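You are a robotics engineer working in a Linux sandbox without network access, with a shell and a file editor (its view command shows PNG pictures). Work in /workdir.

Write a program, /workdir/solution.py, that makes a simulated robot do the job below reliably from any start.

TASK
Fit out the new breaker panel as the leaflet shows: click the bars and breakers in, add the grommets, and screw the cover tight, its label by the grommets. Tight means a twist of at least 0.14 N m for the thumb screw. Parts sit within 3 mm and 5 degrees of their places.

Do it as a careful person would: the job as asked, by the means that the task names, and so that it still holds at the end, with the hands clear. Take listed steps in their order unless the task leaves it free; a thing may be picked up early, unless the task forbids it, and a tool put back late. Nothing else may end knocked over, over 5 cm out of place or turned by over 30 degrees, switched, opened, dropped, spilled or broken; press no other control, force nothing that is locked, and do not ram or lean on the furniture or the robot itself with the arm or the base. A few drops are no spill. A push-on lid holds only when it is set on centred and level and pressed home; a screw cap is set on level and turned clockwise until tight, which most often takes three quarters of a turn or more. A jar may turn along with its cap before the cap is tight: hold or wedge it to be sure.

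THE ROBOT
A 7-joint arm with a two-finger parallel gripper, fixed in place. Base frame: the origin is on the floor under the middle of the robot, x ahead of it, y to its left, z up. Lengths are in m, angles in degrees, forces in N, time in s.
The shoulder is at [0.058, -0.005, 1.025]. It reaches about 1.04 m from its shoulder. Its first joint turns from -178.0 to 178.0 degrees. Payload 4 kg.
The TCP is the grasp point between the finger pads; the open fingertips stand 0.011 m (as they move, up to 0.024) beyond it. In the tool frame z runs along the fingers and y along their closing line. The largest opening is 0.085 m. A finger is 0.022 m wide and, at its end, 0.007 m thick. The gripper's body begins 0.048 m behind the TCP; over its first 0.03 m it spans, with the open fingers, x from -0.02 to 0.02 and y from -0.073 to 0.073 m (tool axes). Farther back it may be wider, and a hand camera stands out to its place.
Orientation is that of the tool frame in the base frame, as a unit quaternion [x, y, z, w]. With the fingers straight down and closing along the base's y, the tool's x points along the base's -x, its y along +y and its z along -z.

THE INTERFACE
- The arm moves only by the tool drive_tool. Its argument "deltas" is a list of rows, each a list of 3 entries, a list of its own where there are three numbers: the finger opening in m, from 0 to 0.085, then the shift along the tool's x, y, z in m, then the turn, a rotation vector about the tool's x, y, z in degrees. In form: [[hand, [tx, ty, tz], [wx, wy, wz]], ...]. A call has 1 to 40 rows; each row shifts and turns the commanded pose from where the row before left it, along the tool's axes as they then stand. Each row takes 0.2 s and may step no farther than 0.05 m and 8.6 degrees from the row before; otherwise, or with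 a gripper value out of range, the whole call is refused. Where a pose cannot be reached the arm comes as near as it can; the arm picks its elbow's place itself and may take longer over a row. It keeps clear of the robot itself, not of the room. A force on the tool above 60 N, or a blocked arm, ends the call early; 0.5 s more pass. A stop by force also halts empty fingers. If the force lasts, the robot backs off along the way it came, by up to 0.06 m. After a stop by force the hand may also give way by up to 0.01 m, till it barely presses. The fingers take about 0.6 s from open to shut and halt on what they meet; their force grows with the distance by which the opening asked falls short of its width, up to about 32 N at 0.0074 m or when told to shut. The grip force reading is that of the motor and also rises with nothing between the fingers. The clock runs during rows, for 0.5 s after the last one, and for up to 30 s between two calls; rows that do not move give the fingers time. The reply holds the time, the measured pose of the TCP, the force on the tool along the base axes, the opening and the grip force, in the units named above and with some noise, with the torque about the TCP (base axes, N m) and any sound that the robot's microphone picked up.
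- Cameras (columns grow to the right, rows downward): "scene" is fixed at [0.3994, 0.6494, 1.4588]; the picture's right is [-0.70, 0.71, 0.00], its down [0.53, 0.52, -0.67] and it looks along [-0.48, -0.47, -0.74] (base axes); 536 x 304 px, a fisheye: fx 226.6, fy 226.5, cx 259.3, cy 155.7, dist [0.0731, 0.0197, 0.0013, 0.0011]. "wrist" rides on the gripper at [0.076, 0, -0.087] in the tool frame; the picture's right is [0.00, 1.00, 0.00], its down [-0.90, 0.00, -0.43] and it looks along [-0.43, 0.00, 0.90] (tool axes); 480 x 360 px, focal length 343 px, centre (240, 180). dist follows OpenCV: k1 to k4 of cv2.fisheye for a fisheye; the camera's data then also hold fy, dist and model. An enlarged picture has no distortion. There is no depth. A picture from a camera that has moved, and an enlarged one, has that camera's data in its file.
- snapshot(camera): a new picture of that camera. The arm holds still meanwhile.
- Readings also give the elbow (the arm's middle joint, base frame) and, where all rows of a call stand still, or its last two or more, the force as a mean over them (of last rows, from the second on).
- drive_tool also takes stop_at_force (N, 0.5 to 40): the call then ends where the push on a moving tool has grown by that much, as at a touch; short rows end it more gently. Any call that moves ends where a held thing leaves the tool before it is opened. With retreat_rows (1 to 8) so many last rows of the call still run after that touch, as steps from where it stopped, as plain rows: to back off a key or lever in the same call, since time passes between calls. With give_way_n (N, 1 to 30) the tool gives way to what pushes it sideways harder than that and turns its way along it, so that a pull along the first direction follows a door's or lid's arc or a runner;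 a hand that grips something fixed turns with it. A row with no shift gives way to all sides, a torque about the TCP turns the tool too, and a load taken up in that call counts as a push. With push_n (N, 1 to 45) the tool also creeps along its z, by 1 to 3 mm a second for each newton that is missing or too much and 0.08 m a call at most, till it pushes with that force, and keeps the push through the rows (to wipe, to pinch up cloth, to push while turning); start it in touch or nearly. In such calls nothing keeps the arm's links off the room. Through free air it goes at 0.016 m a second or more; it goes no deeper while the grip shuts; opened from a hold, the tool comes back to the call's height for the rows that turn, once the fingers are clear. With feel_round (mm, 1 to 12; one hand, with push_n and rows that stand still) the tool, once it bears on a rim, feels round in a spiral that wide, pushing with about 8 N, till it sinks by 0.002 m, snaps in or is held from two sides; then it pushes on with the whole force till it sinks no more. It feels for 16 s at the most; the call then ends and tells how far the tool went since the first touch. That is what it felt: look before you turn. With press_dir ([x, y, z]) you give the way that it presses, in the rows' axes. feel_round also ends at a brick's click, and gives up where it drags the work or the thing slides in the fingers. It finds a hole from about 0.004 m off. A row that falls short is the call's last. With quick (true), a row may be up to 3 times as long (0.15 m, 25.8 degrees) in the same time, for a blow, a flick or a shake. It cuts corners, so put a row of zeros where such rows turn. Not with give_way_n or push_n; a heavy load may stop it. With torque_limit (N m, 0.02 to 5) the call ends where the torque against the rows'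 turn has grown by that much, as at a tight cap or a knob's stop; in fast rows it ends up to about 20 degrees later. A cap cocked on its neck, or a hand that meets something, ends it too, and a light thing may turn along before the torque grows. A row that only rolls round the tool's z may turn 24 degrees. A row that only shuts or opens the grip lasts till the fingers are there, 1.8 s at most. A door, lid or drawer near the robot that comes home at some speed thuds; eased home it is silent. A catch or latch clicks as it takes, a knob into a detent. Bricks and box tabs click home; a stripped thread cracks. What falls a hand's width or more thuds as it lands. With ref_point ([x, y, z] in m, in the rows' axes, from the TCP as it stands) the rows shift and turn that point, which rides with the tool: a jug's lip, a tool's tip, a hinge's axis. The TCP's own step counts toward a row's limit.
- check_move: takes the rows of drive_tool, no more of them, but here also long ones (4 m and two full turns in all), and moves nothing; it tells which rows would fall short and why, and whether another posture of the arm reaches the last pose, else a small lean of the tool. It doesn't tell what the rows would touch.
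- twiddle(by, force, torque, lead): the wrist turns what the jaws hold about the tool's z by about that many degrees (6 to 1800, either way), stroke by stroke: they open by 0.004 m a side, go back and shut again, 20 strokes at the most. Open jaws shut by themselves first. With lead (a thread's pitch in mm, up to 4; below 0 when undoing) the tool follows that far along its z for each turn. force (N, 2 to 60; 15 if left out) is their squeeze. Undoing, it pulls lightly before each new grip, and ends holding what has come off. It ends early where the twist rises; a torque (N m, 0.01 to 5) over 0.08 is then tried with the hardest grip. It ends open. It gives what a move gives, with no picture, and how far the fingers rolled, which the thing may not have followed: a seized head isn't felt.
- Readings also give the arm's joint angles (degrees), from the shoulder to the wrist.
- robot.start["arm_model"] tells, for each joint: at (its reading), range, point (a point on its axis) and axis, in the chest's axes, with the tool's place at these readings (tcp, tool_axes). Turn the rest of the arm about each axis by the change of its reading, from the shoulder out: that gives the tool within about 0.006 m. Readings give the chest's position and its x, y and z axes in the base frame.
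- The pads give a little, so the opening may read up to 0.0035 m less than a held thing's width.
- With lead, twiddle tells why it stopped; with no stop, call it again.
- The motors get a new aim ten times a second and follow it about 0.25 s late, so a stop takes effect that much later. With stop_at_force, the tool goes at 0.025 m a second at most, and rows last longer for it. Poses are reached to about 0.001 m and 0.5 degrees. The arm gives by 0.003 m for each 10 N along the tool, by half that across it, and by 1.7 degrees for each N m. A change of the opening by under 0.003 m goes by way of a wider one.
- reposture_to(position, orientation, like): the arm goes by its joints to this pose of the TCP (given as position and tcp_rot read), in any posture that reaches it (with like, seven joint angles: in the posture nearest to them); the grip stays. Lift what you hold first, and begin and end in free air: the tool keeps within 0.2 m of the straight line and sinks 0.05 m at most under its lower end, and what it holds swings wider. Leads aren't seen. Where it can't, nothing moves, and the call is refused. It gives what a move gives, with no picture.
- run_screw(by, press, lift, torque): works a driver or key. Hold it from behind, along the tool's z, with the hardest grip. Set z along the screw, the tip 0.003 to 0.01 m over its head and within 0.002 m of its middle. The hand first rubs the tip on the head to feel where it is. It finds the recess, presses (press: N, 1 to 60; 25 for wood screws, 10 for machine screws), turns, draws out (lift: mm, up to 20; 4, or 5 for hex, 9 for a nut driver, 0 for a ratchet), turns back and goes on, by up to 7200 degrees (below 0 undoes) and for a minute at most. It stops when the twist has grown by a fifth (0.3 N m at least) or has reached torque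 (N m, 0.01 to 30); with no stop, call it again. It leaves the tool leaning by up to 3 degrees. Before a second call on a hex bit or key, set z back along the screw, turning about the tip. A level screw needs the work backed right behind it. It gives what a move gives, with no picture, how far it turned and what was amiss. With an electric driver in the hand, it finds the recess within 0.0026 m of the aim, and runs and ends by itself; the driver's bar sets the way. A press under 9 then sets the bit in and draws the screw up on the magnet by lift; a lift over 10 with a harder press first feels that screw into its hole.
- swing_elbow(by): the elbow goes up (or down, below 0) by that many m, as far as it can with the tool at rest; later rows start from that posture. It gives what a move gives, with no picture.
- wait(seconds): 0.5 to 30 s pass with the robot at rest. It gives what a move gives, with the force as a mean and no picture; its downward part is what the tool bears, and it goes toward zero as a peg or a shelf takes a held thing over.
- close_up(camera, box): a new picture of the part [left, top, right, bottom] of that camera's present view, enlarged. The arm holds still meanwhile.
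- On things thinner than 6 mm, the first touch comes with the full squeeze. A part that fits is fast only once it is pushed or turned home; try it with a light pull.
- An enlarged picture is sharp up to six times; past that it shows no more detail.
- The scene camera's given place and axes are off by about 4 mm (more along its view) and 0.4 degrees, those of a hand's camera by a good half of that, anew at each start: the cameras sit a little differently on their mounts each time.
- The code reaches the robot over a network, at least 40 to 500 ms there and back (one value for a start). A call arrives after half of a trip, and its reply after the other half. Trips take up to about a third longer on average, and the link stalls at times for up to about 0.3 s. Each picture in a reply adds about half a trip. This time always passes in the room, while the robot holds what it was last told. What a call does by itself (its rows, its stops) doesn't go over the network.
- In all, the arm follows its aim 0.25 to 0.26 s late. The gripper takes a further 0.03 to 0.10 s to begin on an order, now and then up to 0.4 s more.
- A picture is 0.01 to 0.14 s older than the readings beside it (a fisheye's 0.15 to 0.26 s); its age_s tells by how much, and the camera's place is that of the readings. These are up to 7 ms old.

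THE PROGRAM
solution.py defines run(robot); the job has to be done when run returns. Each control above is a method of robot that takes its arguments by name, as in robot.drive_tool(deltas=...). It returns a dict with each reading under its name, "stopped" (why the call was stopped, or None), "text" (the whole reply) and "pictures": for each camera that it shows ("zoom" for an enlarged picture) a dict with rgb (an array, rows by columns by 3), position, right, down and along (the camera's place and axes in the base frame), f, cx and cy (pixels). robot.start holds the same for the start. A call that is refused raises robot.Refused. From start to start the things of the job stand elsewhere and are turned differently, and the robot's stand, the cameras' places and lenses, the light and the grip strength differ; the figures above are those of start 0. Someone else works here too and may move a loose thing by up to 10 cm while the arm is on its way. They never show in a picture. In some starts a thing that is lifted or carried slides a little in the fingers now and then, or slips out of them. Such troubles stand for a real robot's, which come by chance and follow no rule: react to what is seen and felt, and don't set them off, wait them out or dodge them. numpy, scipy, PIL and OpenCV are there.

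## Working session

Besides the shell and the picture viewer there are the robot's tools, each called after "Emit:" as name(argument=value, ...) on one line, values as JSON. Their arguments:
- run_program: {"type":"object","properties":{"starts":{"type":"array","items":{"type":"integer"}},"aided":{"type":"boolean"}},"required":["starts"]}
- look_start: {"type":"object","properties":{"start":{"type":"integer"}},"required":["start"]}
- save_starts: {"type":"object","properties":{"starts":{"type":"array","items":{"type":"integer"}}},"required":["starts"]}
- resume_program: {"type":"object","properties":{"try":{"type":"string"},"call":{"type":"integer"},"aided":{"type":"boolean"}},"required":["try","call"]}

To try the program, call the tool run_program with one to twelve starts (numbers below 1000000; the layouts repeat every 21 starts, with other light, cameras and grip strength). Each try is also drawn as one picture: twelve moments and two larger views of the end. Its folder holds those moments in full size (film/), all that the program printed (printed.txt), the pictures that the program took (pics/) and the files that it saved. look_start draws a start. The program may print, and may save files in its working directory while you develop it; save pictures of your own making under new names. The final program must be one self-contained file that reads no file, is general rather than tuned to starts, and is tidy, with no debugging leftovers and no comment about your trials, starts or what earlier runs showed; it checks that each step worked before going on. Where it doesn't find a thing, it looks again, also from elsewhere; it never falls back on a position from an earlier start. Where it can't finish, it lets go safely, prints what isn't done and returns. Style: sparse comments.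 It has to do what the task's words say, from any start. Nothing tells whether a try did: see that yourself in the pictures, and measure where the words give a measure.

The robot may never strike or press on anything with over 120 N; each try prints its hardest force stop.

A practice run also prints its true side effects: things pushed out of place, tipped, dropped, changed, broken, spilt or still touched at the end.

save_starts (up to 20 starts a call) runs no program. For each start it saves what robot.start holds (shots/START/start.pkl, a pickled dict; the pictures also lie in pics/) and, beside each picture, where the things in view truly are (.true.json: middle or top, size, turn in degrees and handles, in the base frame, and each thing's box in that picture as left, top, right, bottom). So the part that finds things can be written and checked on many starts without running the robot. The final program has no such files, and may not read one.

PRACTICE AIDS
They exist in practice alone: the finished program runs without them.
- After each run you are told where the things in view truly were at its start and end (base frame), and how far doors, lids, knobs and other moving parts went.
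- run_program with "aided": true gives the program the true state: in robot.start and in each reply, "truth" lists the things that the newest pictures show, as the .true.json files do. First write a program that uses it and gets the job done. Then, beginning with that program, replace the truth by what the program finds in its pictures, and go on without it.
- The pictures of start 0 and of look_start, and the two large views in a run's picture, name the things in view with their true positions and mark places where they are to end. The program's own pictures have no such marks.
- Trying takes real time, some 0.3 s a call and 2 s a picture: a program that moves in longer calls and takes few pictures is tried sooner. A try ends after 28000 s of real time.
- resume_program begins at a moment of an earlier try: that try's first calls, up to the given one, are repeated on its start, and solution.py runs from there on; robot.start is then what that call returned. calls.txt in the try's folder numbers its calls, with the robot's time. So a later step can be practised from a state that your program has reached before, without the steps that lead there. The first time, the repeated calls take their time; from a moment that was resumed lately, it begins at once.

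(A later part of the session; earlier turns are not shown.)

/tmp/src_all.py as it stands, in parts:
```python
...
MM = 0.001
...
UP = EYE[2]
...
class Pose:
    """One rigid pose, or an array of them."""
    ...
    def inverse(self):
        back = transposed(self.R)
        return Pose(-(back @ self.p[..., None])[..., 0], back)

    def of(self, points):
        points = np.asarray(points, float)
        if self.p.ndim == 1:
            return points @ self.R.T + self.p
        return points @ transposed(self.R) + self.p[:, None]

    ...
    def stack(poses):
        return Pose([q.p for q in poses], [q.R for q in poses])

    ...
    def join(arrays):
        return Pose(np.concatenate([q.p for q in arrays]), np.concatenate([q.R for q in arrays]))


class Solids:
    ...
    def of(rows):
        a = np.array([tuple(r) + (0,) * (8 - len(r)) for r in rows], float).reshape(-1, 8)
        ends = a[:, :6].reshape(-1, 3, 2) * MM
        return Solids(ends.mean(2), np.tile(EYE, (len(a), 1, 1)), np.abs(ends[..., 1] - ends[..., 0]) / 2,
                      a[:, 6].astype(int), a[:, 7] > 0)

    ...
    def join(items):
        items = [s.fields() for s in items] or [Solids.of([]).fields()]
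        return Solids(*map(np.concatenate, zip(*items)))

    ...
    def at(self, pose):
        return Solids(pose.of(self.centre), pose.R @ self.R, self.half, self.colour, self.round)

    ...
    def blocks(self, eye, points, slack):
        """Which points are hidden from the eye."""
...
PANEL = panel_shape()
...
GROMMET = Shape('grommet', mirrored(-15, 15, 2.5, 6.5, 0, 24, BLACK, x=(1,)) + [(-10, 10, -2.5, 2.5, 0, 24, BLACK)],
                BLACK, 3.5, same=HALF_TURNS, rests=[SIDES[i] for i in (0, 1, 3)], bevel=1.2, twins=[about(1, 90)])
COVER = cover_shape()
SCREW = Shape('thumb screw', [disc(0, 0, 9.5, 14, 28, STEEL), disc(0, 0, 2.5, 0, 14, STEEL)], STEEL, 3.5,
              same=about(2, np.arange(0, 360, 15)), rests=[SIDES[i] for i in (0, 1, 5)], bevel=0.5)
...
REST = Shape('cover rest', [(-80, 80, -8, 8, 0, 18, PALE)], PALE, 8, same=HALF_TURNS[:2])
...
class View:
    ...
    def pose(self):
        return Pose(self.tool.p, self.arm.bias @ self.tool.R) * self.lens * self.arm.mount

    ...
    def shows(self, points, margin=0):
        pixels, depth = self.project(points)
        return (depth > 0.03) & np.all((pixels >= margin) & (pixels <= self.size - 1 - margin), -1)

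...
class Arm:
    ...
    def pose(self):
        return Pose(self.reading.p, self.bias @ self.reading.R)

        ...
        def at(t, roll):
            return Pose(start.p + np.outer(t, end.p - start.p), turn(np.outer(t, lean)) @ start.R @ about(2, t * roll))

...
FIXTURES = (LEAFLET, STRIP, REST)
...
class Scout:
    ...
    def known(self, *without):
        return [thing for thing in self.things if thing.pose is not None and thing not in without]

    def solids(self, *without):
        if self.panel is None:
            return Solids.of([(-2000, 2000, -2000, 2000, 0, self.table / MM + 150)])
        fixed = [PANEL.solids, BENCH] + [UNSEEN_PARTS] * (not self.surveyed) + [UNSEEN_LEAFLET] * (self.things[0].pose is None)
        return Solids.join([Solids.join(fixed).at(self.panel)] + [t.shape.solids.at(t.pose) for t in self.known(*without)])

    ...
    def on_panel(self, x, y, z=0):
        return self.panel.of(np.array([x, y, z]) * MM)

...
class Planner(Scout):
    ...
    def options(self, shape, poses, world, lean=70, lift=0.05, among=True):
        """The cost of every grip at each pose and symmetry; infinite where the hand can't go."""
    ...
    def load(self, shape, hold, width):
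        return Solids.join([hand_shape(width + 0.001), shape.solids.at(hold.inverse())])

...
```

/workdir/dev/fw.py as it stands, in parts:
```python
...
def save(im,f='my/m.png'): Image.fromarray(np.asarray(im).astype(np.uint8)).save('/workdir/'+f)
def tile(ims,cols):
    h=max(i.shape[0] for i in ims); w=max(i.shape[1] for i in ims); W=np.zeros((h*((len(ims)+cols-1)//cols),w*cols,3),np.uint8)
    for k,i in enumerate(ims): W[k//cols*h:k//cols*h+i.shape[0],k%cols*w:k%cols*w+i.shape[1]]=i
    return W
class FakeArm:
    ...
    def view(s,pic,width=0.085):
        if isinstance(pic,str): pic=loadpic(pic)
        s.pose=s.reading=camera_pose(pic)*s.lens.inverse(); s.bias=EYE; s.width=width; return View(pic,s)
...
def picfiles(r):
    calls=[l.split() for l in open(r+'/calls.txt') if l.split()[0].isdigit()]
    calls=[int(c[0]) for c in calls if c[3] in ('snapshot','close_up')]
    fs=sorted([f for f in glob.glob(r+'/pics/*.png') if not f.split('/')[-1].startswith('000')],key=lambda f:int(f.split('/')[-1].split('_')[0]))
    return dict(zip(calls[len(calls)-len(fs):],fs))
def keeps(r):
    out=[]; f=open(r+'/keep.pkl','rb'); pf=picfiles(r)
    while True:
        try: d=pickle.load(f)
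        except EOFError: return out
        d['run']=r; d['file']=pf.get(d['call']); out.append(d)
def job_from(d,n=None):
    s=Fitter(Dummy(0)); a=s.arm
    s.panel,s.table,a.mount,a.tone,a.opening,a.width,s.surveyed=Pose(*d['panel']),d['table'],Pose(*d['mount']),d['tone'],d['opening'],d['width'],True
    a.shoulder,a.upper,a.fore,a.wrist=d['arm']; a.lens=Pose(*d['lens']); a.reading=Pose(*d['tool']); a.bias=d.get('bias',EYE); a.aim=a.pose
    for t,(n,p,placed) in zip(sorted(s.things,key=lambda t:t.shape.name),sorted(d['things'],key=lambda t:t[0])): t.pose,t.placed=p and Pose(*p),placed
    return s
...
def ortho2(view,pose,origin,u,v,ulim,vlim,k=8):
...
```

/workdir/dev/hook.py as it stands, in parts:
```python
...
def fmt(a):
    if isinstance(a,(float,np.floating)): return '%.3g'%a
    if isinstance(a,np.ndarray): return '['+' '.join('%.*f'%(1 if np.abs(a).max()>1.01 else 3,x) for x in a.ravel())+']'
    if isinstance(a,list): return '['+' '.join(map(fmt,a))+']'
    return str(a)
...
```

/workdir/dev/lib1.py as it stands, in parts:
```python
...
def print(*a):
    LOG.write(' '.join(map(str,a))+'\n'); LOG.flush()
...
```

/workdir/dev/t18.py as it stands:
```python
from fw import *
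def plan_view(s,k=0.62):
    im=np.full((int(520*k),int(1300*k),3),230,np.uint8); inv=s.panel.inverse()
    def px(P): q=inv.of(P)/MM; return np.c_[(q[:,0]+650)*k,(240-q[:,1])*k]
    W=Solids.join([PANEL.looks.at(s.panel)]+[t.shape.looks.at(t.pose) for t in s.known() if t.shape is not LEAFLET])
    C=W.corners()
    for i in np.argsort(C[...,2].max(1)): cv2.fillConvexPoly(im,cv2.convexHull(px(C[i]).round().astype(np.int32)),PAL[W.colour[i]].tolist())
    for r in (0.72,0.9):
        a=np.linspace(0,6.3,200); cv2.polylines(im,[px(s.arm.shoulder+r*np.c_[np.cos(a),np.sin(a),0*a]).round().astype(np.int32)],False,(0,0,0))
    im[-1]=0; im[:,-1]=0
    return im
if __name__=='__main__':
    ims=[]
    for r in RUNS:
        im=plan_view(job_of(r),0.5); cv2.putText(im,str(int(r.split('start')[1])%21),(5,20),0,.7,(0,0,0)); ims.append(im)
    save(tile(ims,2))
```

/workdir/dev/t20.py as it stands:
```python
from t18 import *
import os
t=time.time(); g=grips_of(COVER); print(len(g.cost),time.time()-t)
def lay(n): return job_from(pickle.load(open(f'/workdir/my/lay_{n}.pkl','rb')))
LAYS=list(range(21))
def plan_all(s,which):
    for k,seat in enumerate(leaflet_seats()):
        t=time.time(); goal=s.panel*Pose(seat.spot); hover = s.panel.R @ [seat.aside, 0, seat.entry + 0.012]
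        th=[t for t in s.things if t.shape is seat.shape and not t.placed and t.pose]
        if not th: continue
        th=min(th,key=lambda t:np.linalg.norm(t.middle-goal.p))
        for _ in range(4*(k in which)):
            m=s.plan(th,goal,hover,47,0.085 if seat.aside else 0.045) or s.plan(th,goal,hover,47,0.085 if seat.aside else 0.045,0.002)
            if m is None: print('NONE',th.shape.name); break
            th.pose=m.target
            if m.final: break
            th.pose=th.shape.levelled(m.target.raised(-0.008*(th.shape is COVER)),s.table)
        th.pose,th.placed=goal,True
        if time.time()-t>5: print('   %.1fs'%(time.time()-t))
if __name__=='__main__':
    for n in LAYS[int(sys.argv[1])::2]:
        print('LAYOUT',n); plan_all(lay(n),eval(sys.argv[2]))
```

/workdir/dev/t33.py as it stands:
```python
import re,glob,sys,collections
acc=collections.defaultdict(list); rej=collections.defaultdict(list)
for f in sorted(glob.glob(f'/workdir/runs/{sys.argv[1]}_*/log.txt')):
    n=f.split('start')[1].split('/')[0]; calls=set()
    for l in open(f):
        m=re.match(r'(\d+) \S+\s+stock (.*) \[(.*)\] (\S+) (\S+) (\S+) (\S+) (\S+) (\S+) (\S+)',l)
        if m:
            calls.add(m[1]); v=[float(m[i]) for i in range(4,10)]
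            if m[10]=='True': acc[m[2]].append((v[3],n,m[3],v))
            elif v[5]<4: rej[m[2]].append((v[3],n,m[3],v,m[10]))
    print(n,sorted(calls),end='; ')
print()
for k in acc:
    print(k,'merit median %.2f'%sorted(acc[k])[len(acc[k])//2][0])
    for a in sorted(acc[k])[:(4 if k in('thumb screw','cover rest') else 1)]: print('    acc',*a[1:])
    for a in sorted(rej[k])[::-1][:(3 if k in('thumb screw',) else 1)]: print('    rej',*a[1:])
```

View /workdir/my/m.png

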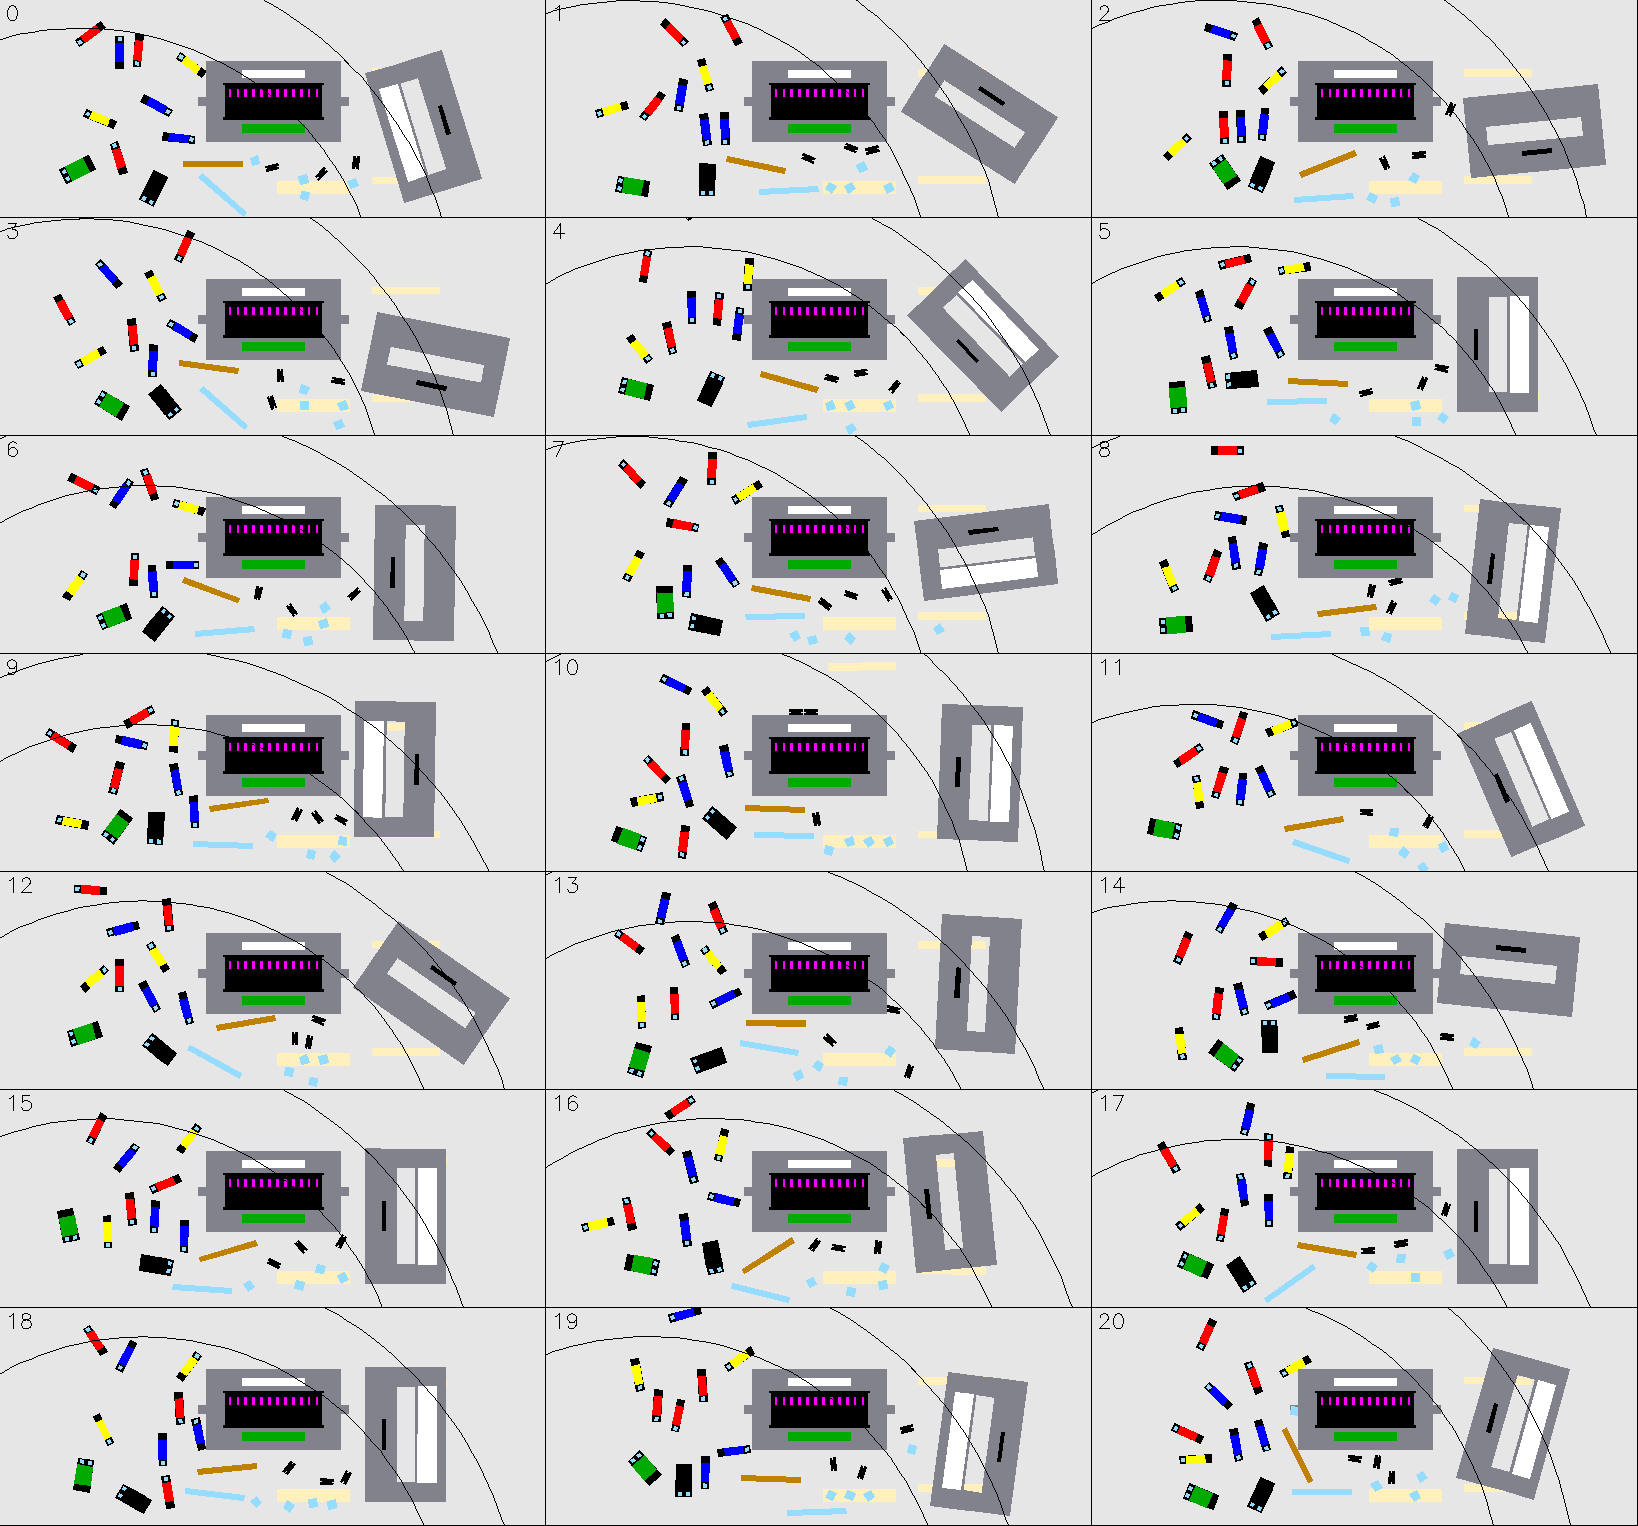

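```bash
cd /workdir/dev; python3 t33.py 017 | cut -c1-150; python3 - <<'E'
import json,glob
d=json.load(open(glob.glob('/workdir/shots/10/pics/*scene*true.json')[0]))
d=d if isinstance(d,list) else d.get('things',d)
for t in d:
    if 'grommet' in str(t.get('name')) or 'panel' in str(t.get('name')) or 'rest' in str(t.get('name')): print({k:v for k,v in t.items() if k!='box'})
E
```

```text
12 ['27']; 13 ['27']; 15 ['28']; 16 ['28']; 17 ['28', '34', '40', '46', '52', '58']; 18 ['30']; 20 ['28', '34']; 22 ['28']; 6 ['28']; 8 ['28']; 
leaflet merit median 1.09
    acc 22 81.5 189.2 5.9 [0.981, 0.61, 0.848, 0.873, 1.11, -30.0]
    rej 17 23.3 151.7 3.7 [0.682, 0.721, 0.479, 0.642, 1.07, 3.33] 0
cover merit median 1.98
    acc 20 352.1 -34.2 18.5 [0.849, 0.953, 0.769, 1.81, 2.62, -30.0]
    rej 13 -29.9 339.8 10.4 [0.763, -0.83, 0.811, 0.143, 0.399, 3.98] 0
screw strip merit median 2.13
    acc 15 95.2 -204.9 -0.4 [0.85, 0.659, 0.658, 1.82, 3.16, -30.0]
    rej 13 321.1 74.1 -0.4 [0.721, 0.0767, 0.408, 0.745, 2.23, 0.0721] 0
double breaker merit median 0.38
    acc 22 -444.6 -202.3 -0.4 [0.822, 0.789, 0.61, 0.26, 0.445, -30.0]
    rej 15 -119.7 253.7 -0.4 [0.746, -0.406, 0.604, 0.117, 0.355, -30.0] 0
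red breaker merit median 0.74
    acc 18 -424.5 163.8 -0.4 [0.788, 0.627, 0.646, 0.311, 0.702, -30.0]
    rej 6 -287.1 -104.9 -0.4 [0.778, 0.288, 0.567, 0.551, 1.32, -23.3] 0
blue breaker merit median 0.96
    acc 12 -294.7 -55.3 -0.4 [0.787, 0.712, 0.565, 0.495, 1.02, -30.0]
    rej 15 -124.5 311.1 -0.4 [0.933, -1.0, 0.832, 0.0714, 0.135, -30.0] 0
yellow breaker merit median 0.80
    acc 15 -395.0 -96.7 -0.4 [0.76, 0.42, 0.579, 0.369, 0.899, -30.0]
    rej 18 -223.3 332.0 -0.4 [0.958, -1.0, 0.937, 0.053, 0.0962, -30.0] 0
main breaker merit median 0.78
    acc 17 -295.2 -198.0 -0.4 [0.804, 0.794, 0.588, 0.325, 0.621, -29.6]
    rej 6 -198.9 278.3 -0.4 [0.375, 0.226, 0.251, 0.00115, 0.451, -30.0] 0
ground bar merit median 1.62
    acc 20 -161.8 -109.5 -0.4 [0.709, 0.86, 0.421, 1.38, 2.93, -2.01]
    rej 15 -169.3 -231.7 -0.4 [0.71, -0.00454, 0.501, 0.53, 1.71, -20.1] 0
neutral bar merit median 0.85
    acc 8 -153.0 -234.1 -0.4 [0.741, 0.937, 0.506, 0.513, 1.0, -30.0]
    rej 17 349.4 -67.0 -0.4 [0.512, 0.239, 0.335, 0.243, 1.55, -5.05] 0
grommet merit median 1.80
    acc 13 175.8 -86.6 -0.4 [0.877, 0.425, 0.465, 0.625, 1.13, 0.0618]
    rej 13 302.7 44.5 -0.4 [0.609, 0.186, 0.321, 0.217, 0.774, -2.36] 0
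thumb screw merit median 0.53
    acc 20 -168.6 -3.6 -0.4 [0.626, 0.17, 0.418, 0.0358, 0.105, 3.38]
    acc 12 95.0 -257.9 -1.0 [0.755, 0.408, 0.353, 0.247, 0.425, -30.0]
    acc 15 -58.6 -224.5 -0.3 [0.679, 0.593, 0.285, 0.256, 0.425, -27.1]
    acc 18 94.2 -223.7 1.6 [0.734, 0.506, 0.465, 0.258, 0.37, -24.6]
    rej 20 35.0 -249.0 -0.6 [0.64, 0.333, 0.236, 0.277, 0.63, -30.0] False
    rej 17 191.3 -146.8 0.5 [0.58, 0.201, 0.197, 0.219, 0.745, -15.3] False
    rej 17 192.9 -149.2 -0.8 [0.527, 0.254, 0.187, 0.214, 0.815, -14.7] False
cover rest merit median 0.41
    acc 17 317.0 63.9 -0.4 [0.658, 0.204, 0.375, 0.0762, 0.281, -0.832]
    acc 18 316.6 -183.5 -0.4 [0.673, 0.0932, 0.53, 0.111, 0.396, -0.662]
    acc 18 331.9 63.2 -0.4 [0.63, 0.257, 0.348, 0.132, 0.531, -0.648]
    acc 17 312.5 -182.9 -0.4 [0.715, 0.394, 0.542, 0.138, 0.417, -0.946]
    rej 13 315.3 -188.2 -0.4 [0.854, -0.0955, 0.739, 0.682, 1.56, -0.491] False
{'name': 'cable grommet', 'centre': [0.338, -0.343, 0.752], 'size': [0.03, 0.013, 0.024], 'yaw': -170.0, 'tilt': 0, 'foot_top_z': [0.74, 0.764]}
{'name': 'cable grommet', 'centre': [0.378, -0.47, 0.752], 'size': [0.03, 0.013, 0.024], 'yaw': 59.0, 'tilt': 0, 'foot_top_z': [0.74, 0.764]}
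{'name': 'cable grommet', 'centre': [0.376, -0.559, 0.752], 'size': [0.03, 0.013, 0.024], 'yaw': -66.0, 'tilt': 0, 'foot_top_z': [0.74, 0.764]}
{'name': 'panel cover', 'centre': [0.449, -0.732, 0.77], 'size': [0.32, 0.19, 0.025], 'yaw': -2.0, 'tilt': 0, 'foot_top_z': [0.758, 0.783]}
```

```bash
cd /workdir/dev; cat > t35.py <<'E'
from t20 import *
for n in LAYS[int(sys.argv[1])::2]:
    s=lay(n); out=[]
    for th in s.known():
        if th.shape in FIXTURES: continue
        world=s.solids(th)
        if th.shape in (GROMMET,SCREW,COVER): world=s.solids(th,*[t for t in s.things if 'bar' in t.shape.name or 'breaker' in t.shape.name or th.shape is not GROMMET and t.shape is GROMMET])
        c=s.options(th.shape,Pose.stack([th.pose]),world).min()
        if c>2.5:
            q=s.panel.inverse()*th.pose
            out.append('%s %s yaw %.0f c%.1f'%(th.shape.name,fmt(q.p/MM),q.yaw,c))
    print(n,'; '.join(out))
E
OMP_NUM_THREADS=1 python3 t35.py 0 > /tmp/a & OMP_NUM_THREADS=1 python3 t35.py 1 > /tmp/b; wait; cat /tmp/a /tmp/b | sort -n
```

```text
0 
1 cover [381.2 -30.4 11.9] yaw -33 c5.6; grommet [74.9 -111.4 -0.4] yaw 158 c3.0
2 
3 
4 
5 
6 
7 ground bar [-91.1 -133.9 -0.4] yaw -10 cinf
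8 grommet [72.1 -105.7 -0.4] yaw -165 cinf
9 ground bar [-82.2 -118.1 -0.4] yaw 9 cinf
10 ground bar [-105.7 -128.3 -0.4] yaw -1 cinf; grommet [-55.7 102.1 -0.4] yaw 1 cinf; grommet [-20.6 101.8 -0.4] yaw 1 cinf
11 
12 ground bar [-64.9 -118.3 -0.4] yaw 10 cinf; grommet [106.7 -112.1 -0.4] yaw -19 c2.6
13 ground bar [-103.1 -119.1 -0.4] yaw -0 cinf; grommet [175.8 -86.6 -0.4] yaw 170 cinf
14 cover [341.0 8.5 13.0] yaw -6 cinf
15 
16 grommet [-11.4 -127.2 -0.4] yaw -126 c2.7
17 ground bar [-91.5 -140.4 -0.4] yaw 170 c2.7; grommet [191.9 -43.7 -0.4] yaw -111 cinf
18 
19 cover [380.0 -82.7 18.3] yaw -98 c5.5; grommet [208.6 -47.2 -0.4] yaw 13 c2.6
20 
8113 2.9207651615142822
8113 2.989006996154785
```

```bash
cd /workdir/dev; cat > t36.py <<'E'
from t20 import *
d=keeps('/workdir/runs/016_start10')[0]; pickle.dump(d,open('/workdir/my/lay_10.pkl','wb'))
s=lay(10)
for t in s.known():
    if t.shape in (GROMMET,REST,SCREW): print(t.shape.name,fmt(s.panel.inverse().of(t.middle)/MM))
r='/workdir/runs/017_start20'; d=keeps(r)[0]; s=job_from(d); pf=picfiles(r)
print(sorted(pf)[:24])
ims=[]
fa=FakeArm(); fa.mount=s.arm.mount; fa.tone=s.arm.tone
for c in sorted(pf)[:13]:
    v=fa.view(pf[c]); fa.bias=s.arm.bias
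    for sx in (-1,1):
        P=s.on_panel(sx*169,0,3)
        if v.shows(P,20) and not PANEL.solids.at(s.panel).blocks(v.pose.p,np.array([P+UP*0.003]),0.001)[0]:
            ims.append(ortho2(v,s.panel,(sx*169,0,3),(1,0,0),(0,1,0),(-22,22),(-22,22),5))
save(tile(ims,5))
E
OMP_NUM_THREADS=1 python3 t36.py; grep " stock thumb" ../runs/017_start20/log.txt | head -14 | cut -c1-130;  grep " stock thumb" ../runs/017_start17/log.txt | awk '$10>0.5' | cut -c1-130 | head -40
```

```text
8113 2.6402528285980225
grommet [-7.2 -151.7 11.6]
grommet [120.5 -111.3 11.6]
grommet [208.6 -113.3 11.6]
thumb screw [22.3 -226.8 13.7]
thumb screw [72.7 -205.7 15.7]
thumb screw [164.7 -205.4 15.7]
thumb screw [118.8 -205.5 15.6]
cover rest [315.2 68.3 8.6]
cover rest [315.5 -189.7 8.6]
[4, 6, 8, 10, 12, 14, 16, 18, 20, 22, 24, 26, 28, 30, 32, 34, 36, 44, 55, 58, 66, 78, 81, 89]
28 50/31  stock thumb screw [133.8 -161.0 -0.4] 0.685 0.583 0.318 0.743 1.21 -30 True
28 50/31  stock thumb screw [26.2 -182.7 -0.7] 0.698 0.688 0.352 0.727 1.1 -17.6 True
28 50/31  stock thumb screw [118.9 -205.8 1.6] 0.865 0.726 0.63 0.564 0.525 -18.6 True
28 50/31  stock thumb screw [35.0 -249.0 -0.6] 0.64 0.333 0.236 0.277 0.63 -30 False
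28 50/31  stock thumb screw [-207.9 335.5 -0.6] 0.373 0.814 0.118 0.0976 0.235 -30 False
28 50/31  stock thumb screw [-208.1 268.6 -0.5] 0.32 0.88 0.041 0.0932 0.225 -30 False
28 50/31  stock thumb screw [-208.2 305.1 -0.5] 0.292 0.882 0.0199 0.0879 0.23 -30 False
28 50/31  stock thumb screw [-208.0 294.3 -0.5] 0.265 0.883 0.0573 0.0811 0.235 -30 False
28 50/31  stock thumb screw [-200.6 226.5 -0.5] 0.225 0.886 0.0274 0.073 0.225 -18.3 False
28 50/31  stock thumb screw [-200.8 249.1 -0.6] 0.222 0.858 0.0222 0.0665 0.23 -30 False
28 50/31  stock thumb screw [-192.3 335.5 -0.2] 0.238 0.808 0.0543 0.0645 0.235 -30 False
28 50/31  stock thumb screw [-200.9 313.3 -0.6] 0.183 0.867 0.0094 0.0576 0.245 -30 False
28 50/31  stock thumb screw [-192.9 255.8 -0.4] 0.172 0.837 0.0174 0.0517 0.24 -30 False
28 50/31  stock thumb screw [-174.3 293.7 -0.3] 0.231 0.665 0.0495 0.0428 0.24 -30 False
28 50/31  stock thumb screw [16.1 -180.5 -0.2] 0.74 0.777 0.449 0.929 1.22 -19.3 True
28 50/31  stock thumb screw [84.4 -160.5 0.0] 0.759 0.705 0.397 0.869 1.14 -18.3 True
28 50/31  stock thumb screw [118.8 -205.7 1.9] 0.861 0.772 0.647 0.711 0.66 -27.2 True
28 50/31  stock thumb screw [-188.3 306.3 -0.3] 0.327 0.906 0.167 0.0957 0.21 -30 False
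28 50/31  stock thumb screw [-187.5 306.7 -0.4] 0.299 0.906 0.162 0.0897 0.21 -30 False
28 50/31  stock thumb screw [-189.9 286.3 -0.4] 0.289 0.853 0.117 0.0806 0.205 -30 False
28 50/31  stock thumb screw [-189.2 259.5 -0.5] 0.32 0.756 0.0924 0.0724 0.21 -30 False
28 50/31  stock thumb screw [-186.2 185.8 -0.7] 0.435 0.586 0.173 0.069 0.175 -12.9 False
28 50/31  stock thumb screw [-188.3 275.7 -0.4] 0.251 0.826 0.0883 0.0649 0.23 -30 False
28 50/31  stock thumb screw [-180.2 292.7 -0.4] 0.0923 0.914 -0.00276 0.0637 0.155 -30 False
28 50/31  stock thumb screw [-187.2 234.9 -0.4] 0.282 0.706 0.0705 0.0624 0.17 -30 False
28 50/31  stock thumb screw [-185.5 254.5 -0.4] 0.197 0.822 0.0836 0.0556 0.205 -30 False
28 50/31  stock thumb screw [-186.0 210.9 -0.5] 0.283 0.65 0.054 0.0534 0.15 -30 False
34 86/35  stock thumb screw [-181.4 107.8 -0.4] 0.875 1 0.354 0.023 0.045 8.19 False
40 95/38  stock thumb screw [-182.4 108.3 -0.4] 0.847 1 0 0.0323 0.07 11.3 False
46 104/41  stock thumb screw [257.5 352.6 -0.4] 0.135 0.856 0.00468 0.028 0.085 -30 False
46 104/41  stock thumb screw [254.9 375.6 -0.4] 0.344 0.896 0.064 0.00729 0.02 -30 False
46 104/41  stock thumb screw [247.4 330.7 -0.4] 0.169 0.538 -0.0111 0.00332 0.1 -30 False
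52 112/44  stock thumb screw [-186.8 237.9 -0.4] 0.29 0.875 0.0979 0.0889 0.18 -30 False
52 112/44  stock thumb screw [-186.4 239.0 -0.5] 0.27 0.87 0.091 0.0819 0.17 -30 False
52 112/44  stock thumb screw [-191.5 209.2 -0.4] 0.361 0.692 0.168 0.0763 0.22 -30 False
52 112/44  stock thumb screw [-176.4 235.3 -0.4] 0.117 0.907 0.00491 0.0634 0.175 -30 False
58 124/47  stock thumb screw [-191.0 310.9 -0.4] 0.307 0.879 0.128 0.0858 0.22 -30 False
58 124/47  stock thumb screw [-189.0 242.9 -0.5] 0.271 0.866 0.0408 0.0741 0.23 -30 False
58 124/47  stock thumb screw [-189.5 260.4 -0.5] 0.209 0.874 0.055 0.0642 0.215 -30 False
58 124/47  stock thumb screw [-180.8 280.0 -0.4] 0.152 0.936 0.000581 0.062 0.21 -30 False
58 124/47  stock thumb screw [-188.1 205.0 -0.4] 0.241 0.799 0.0266 0.0582 0.23 -29.3 False
```

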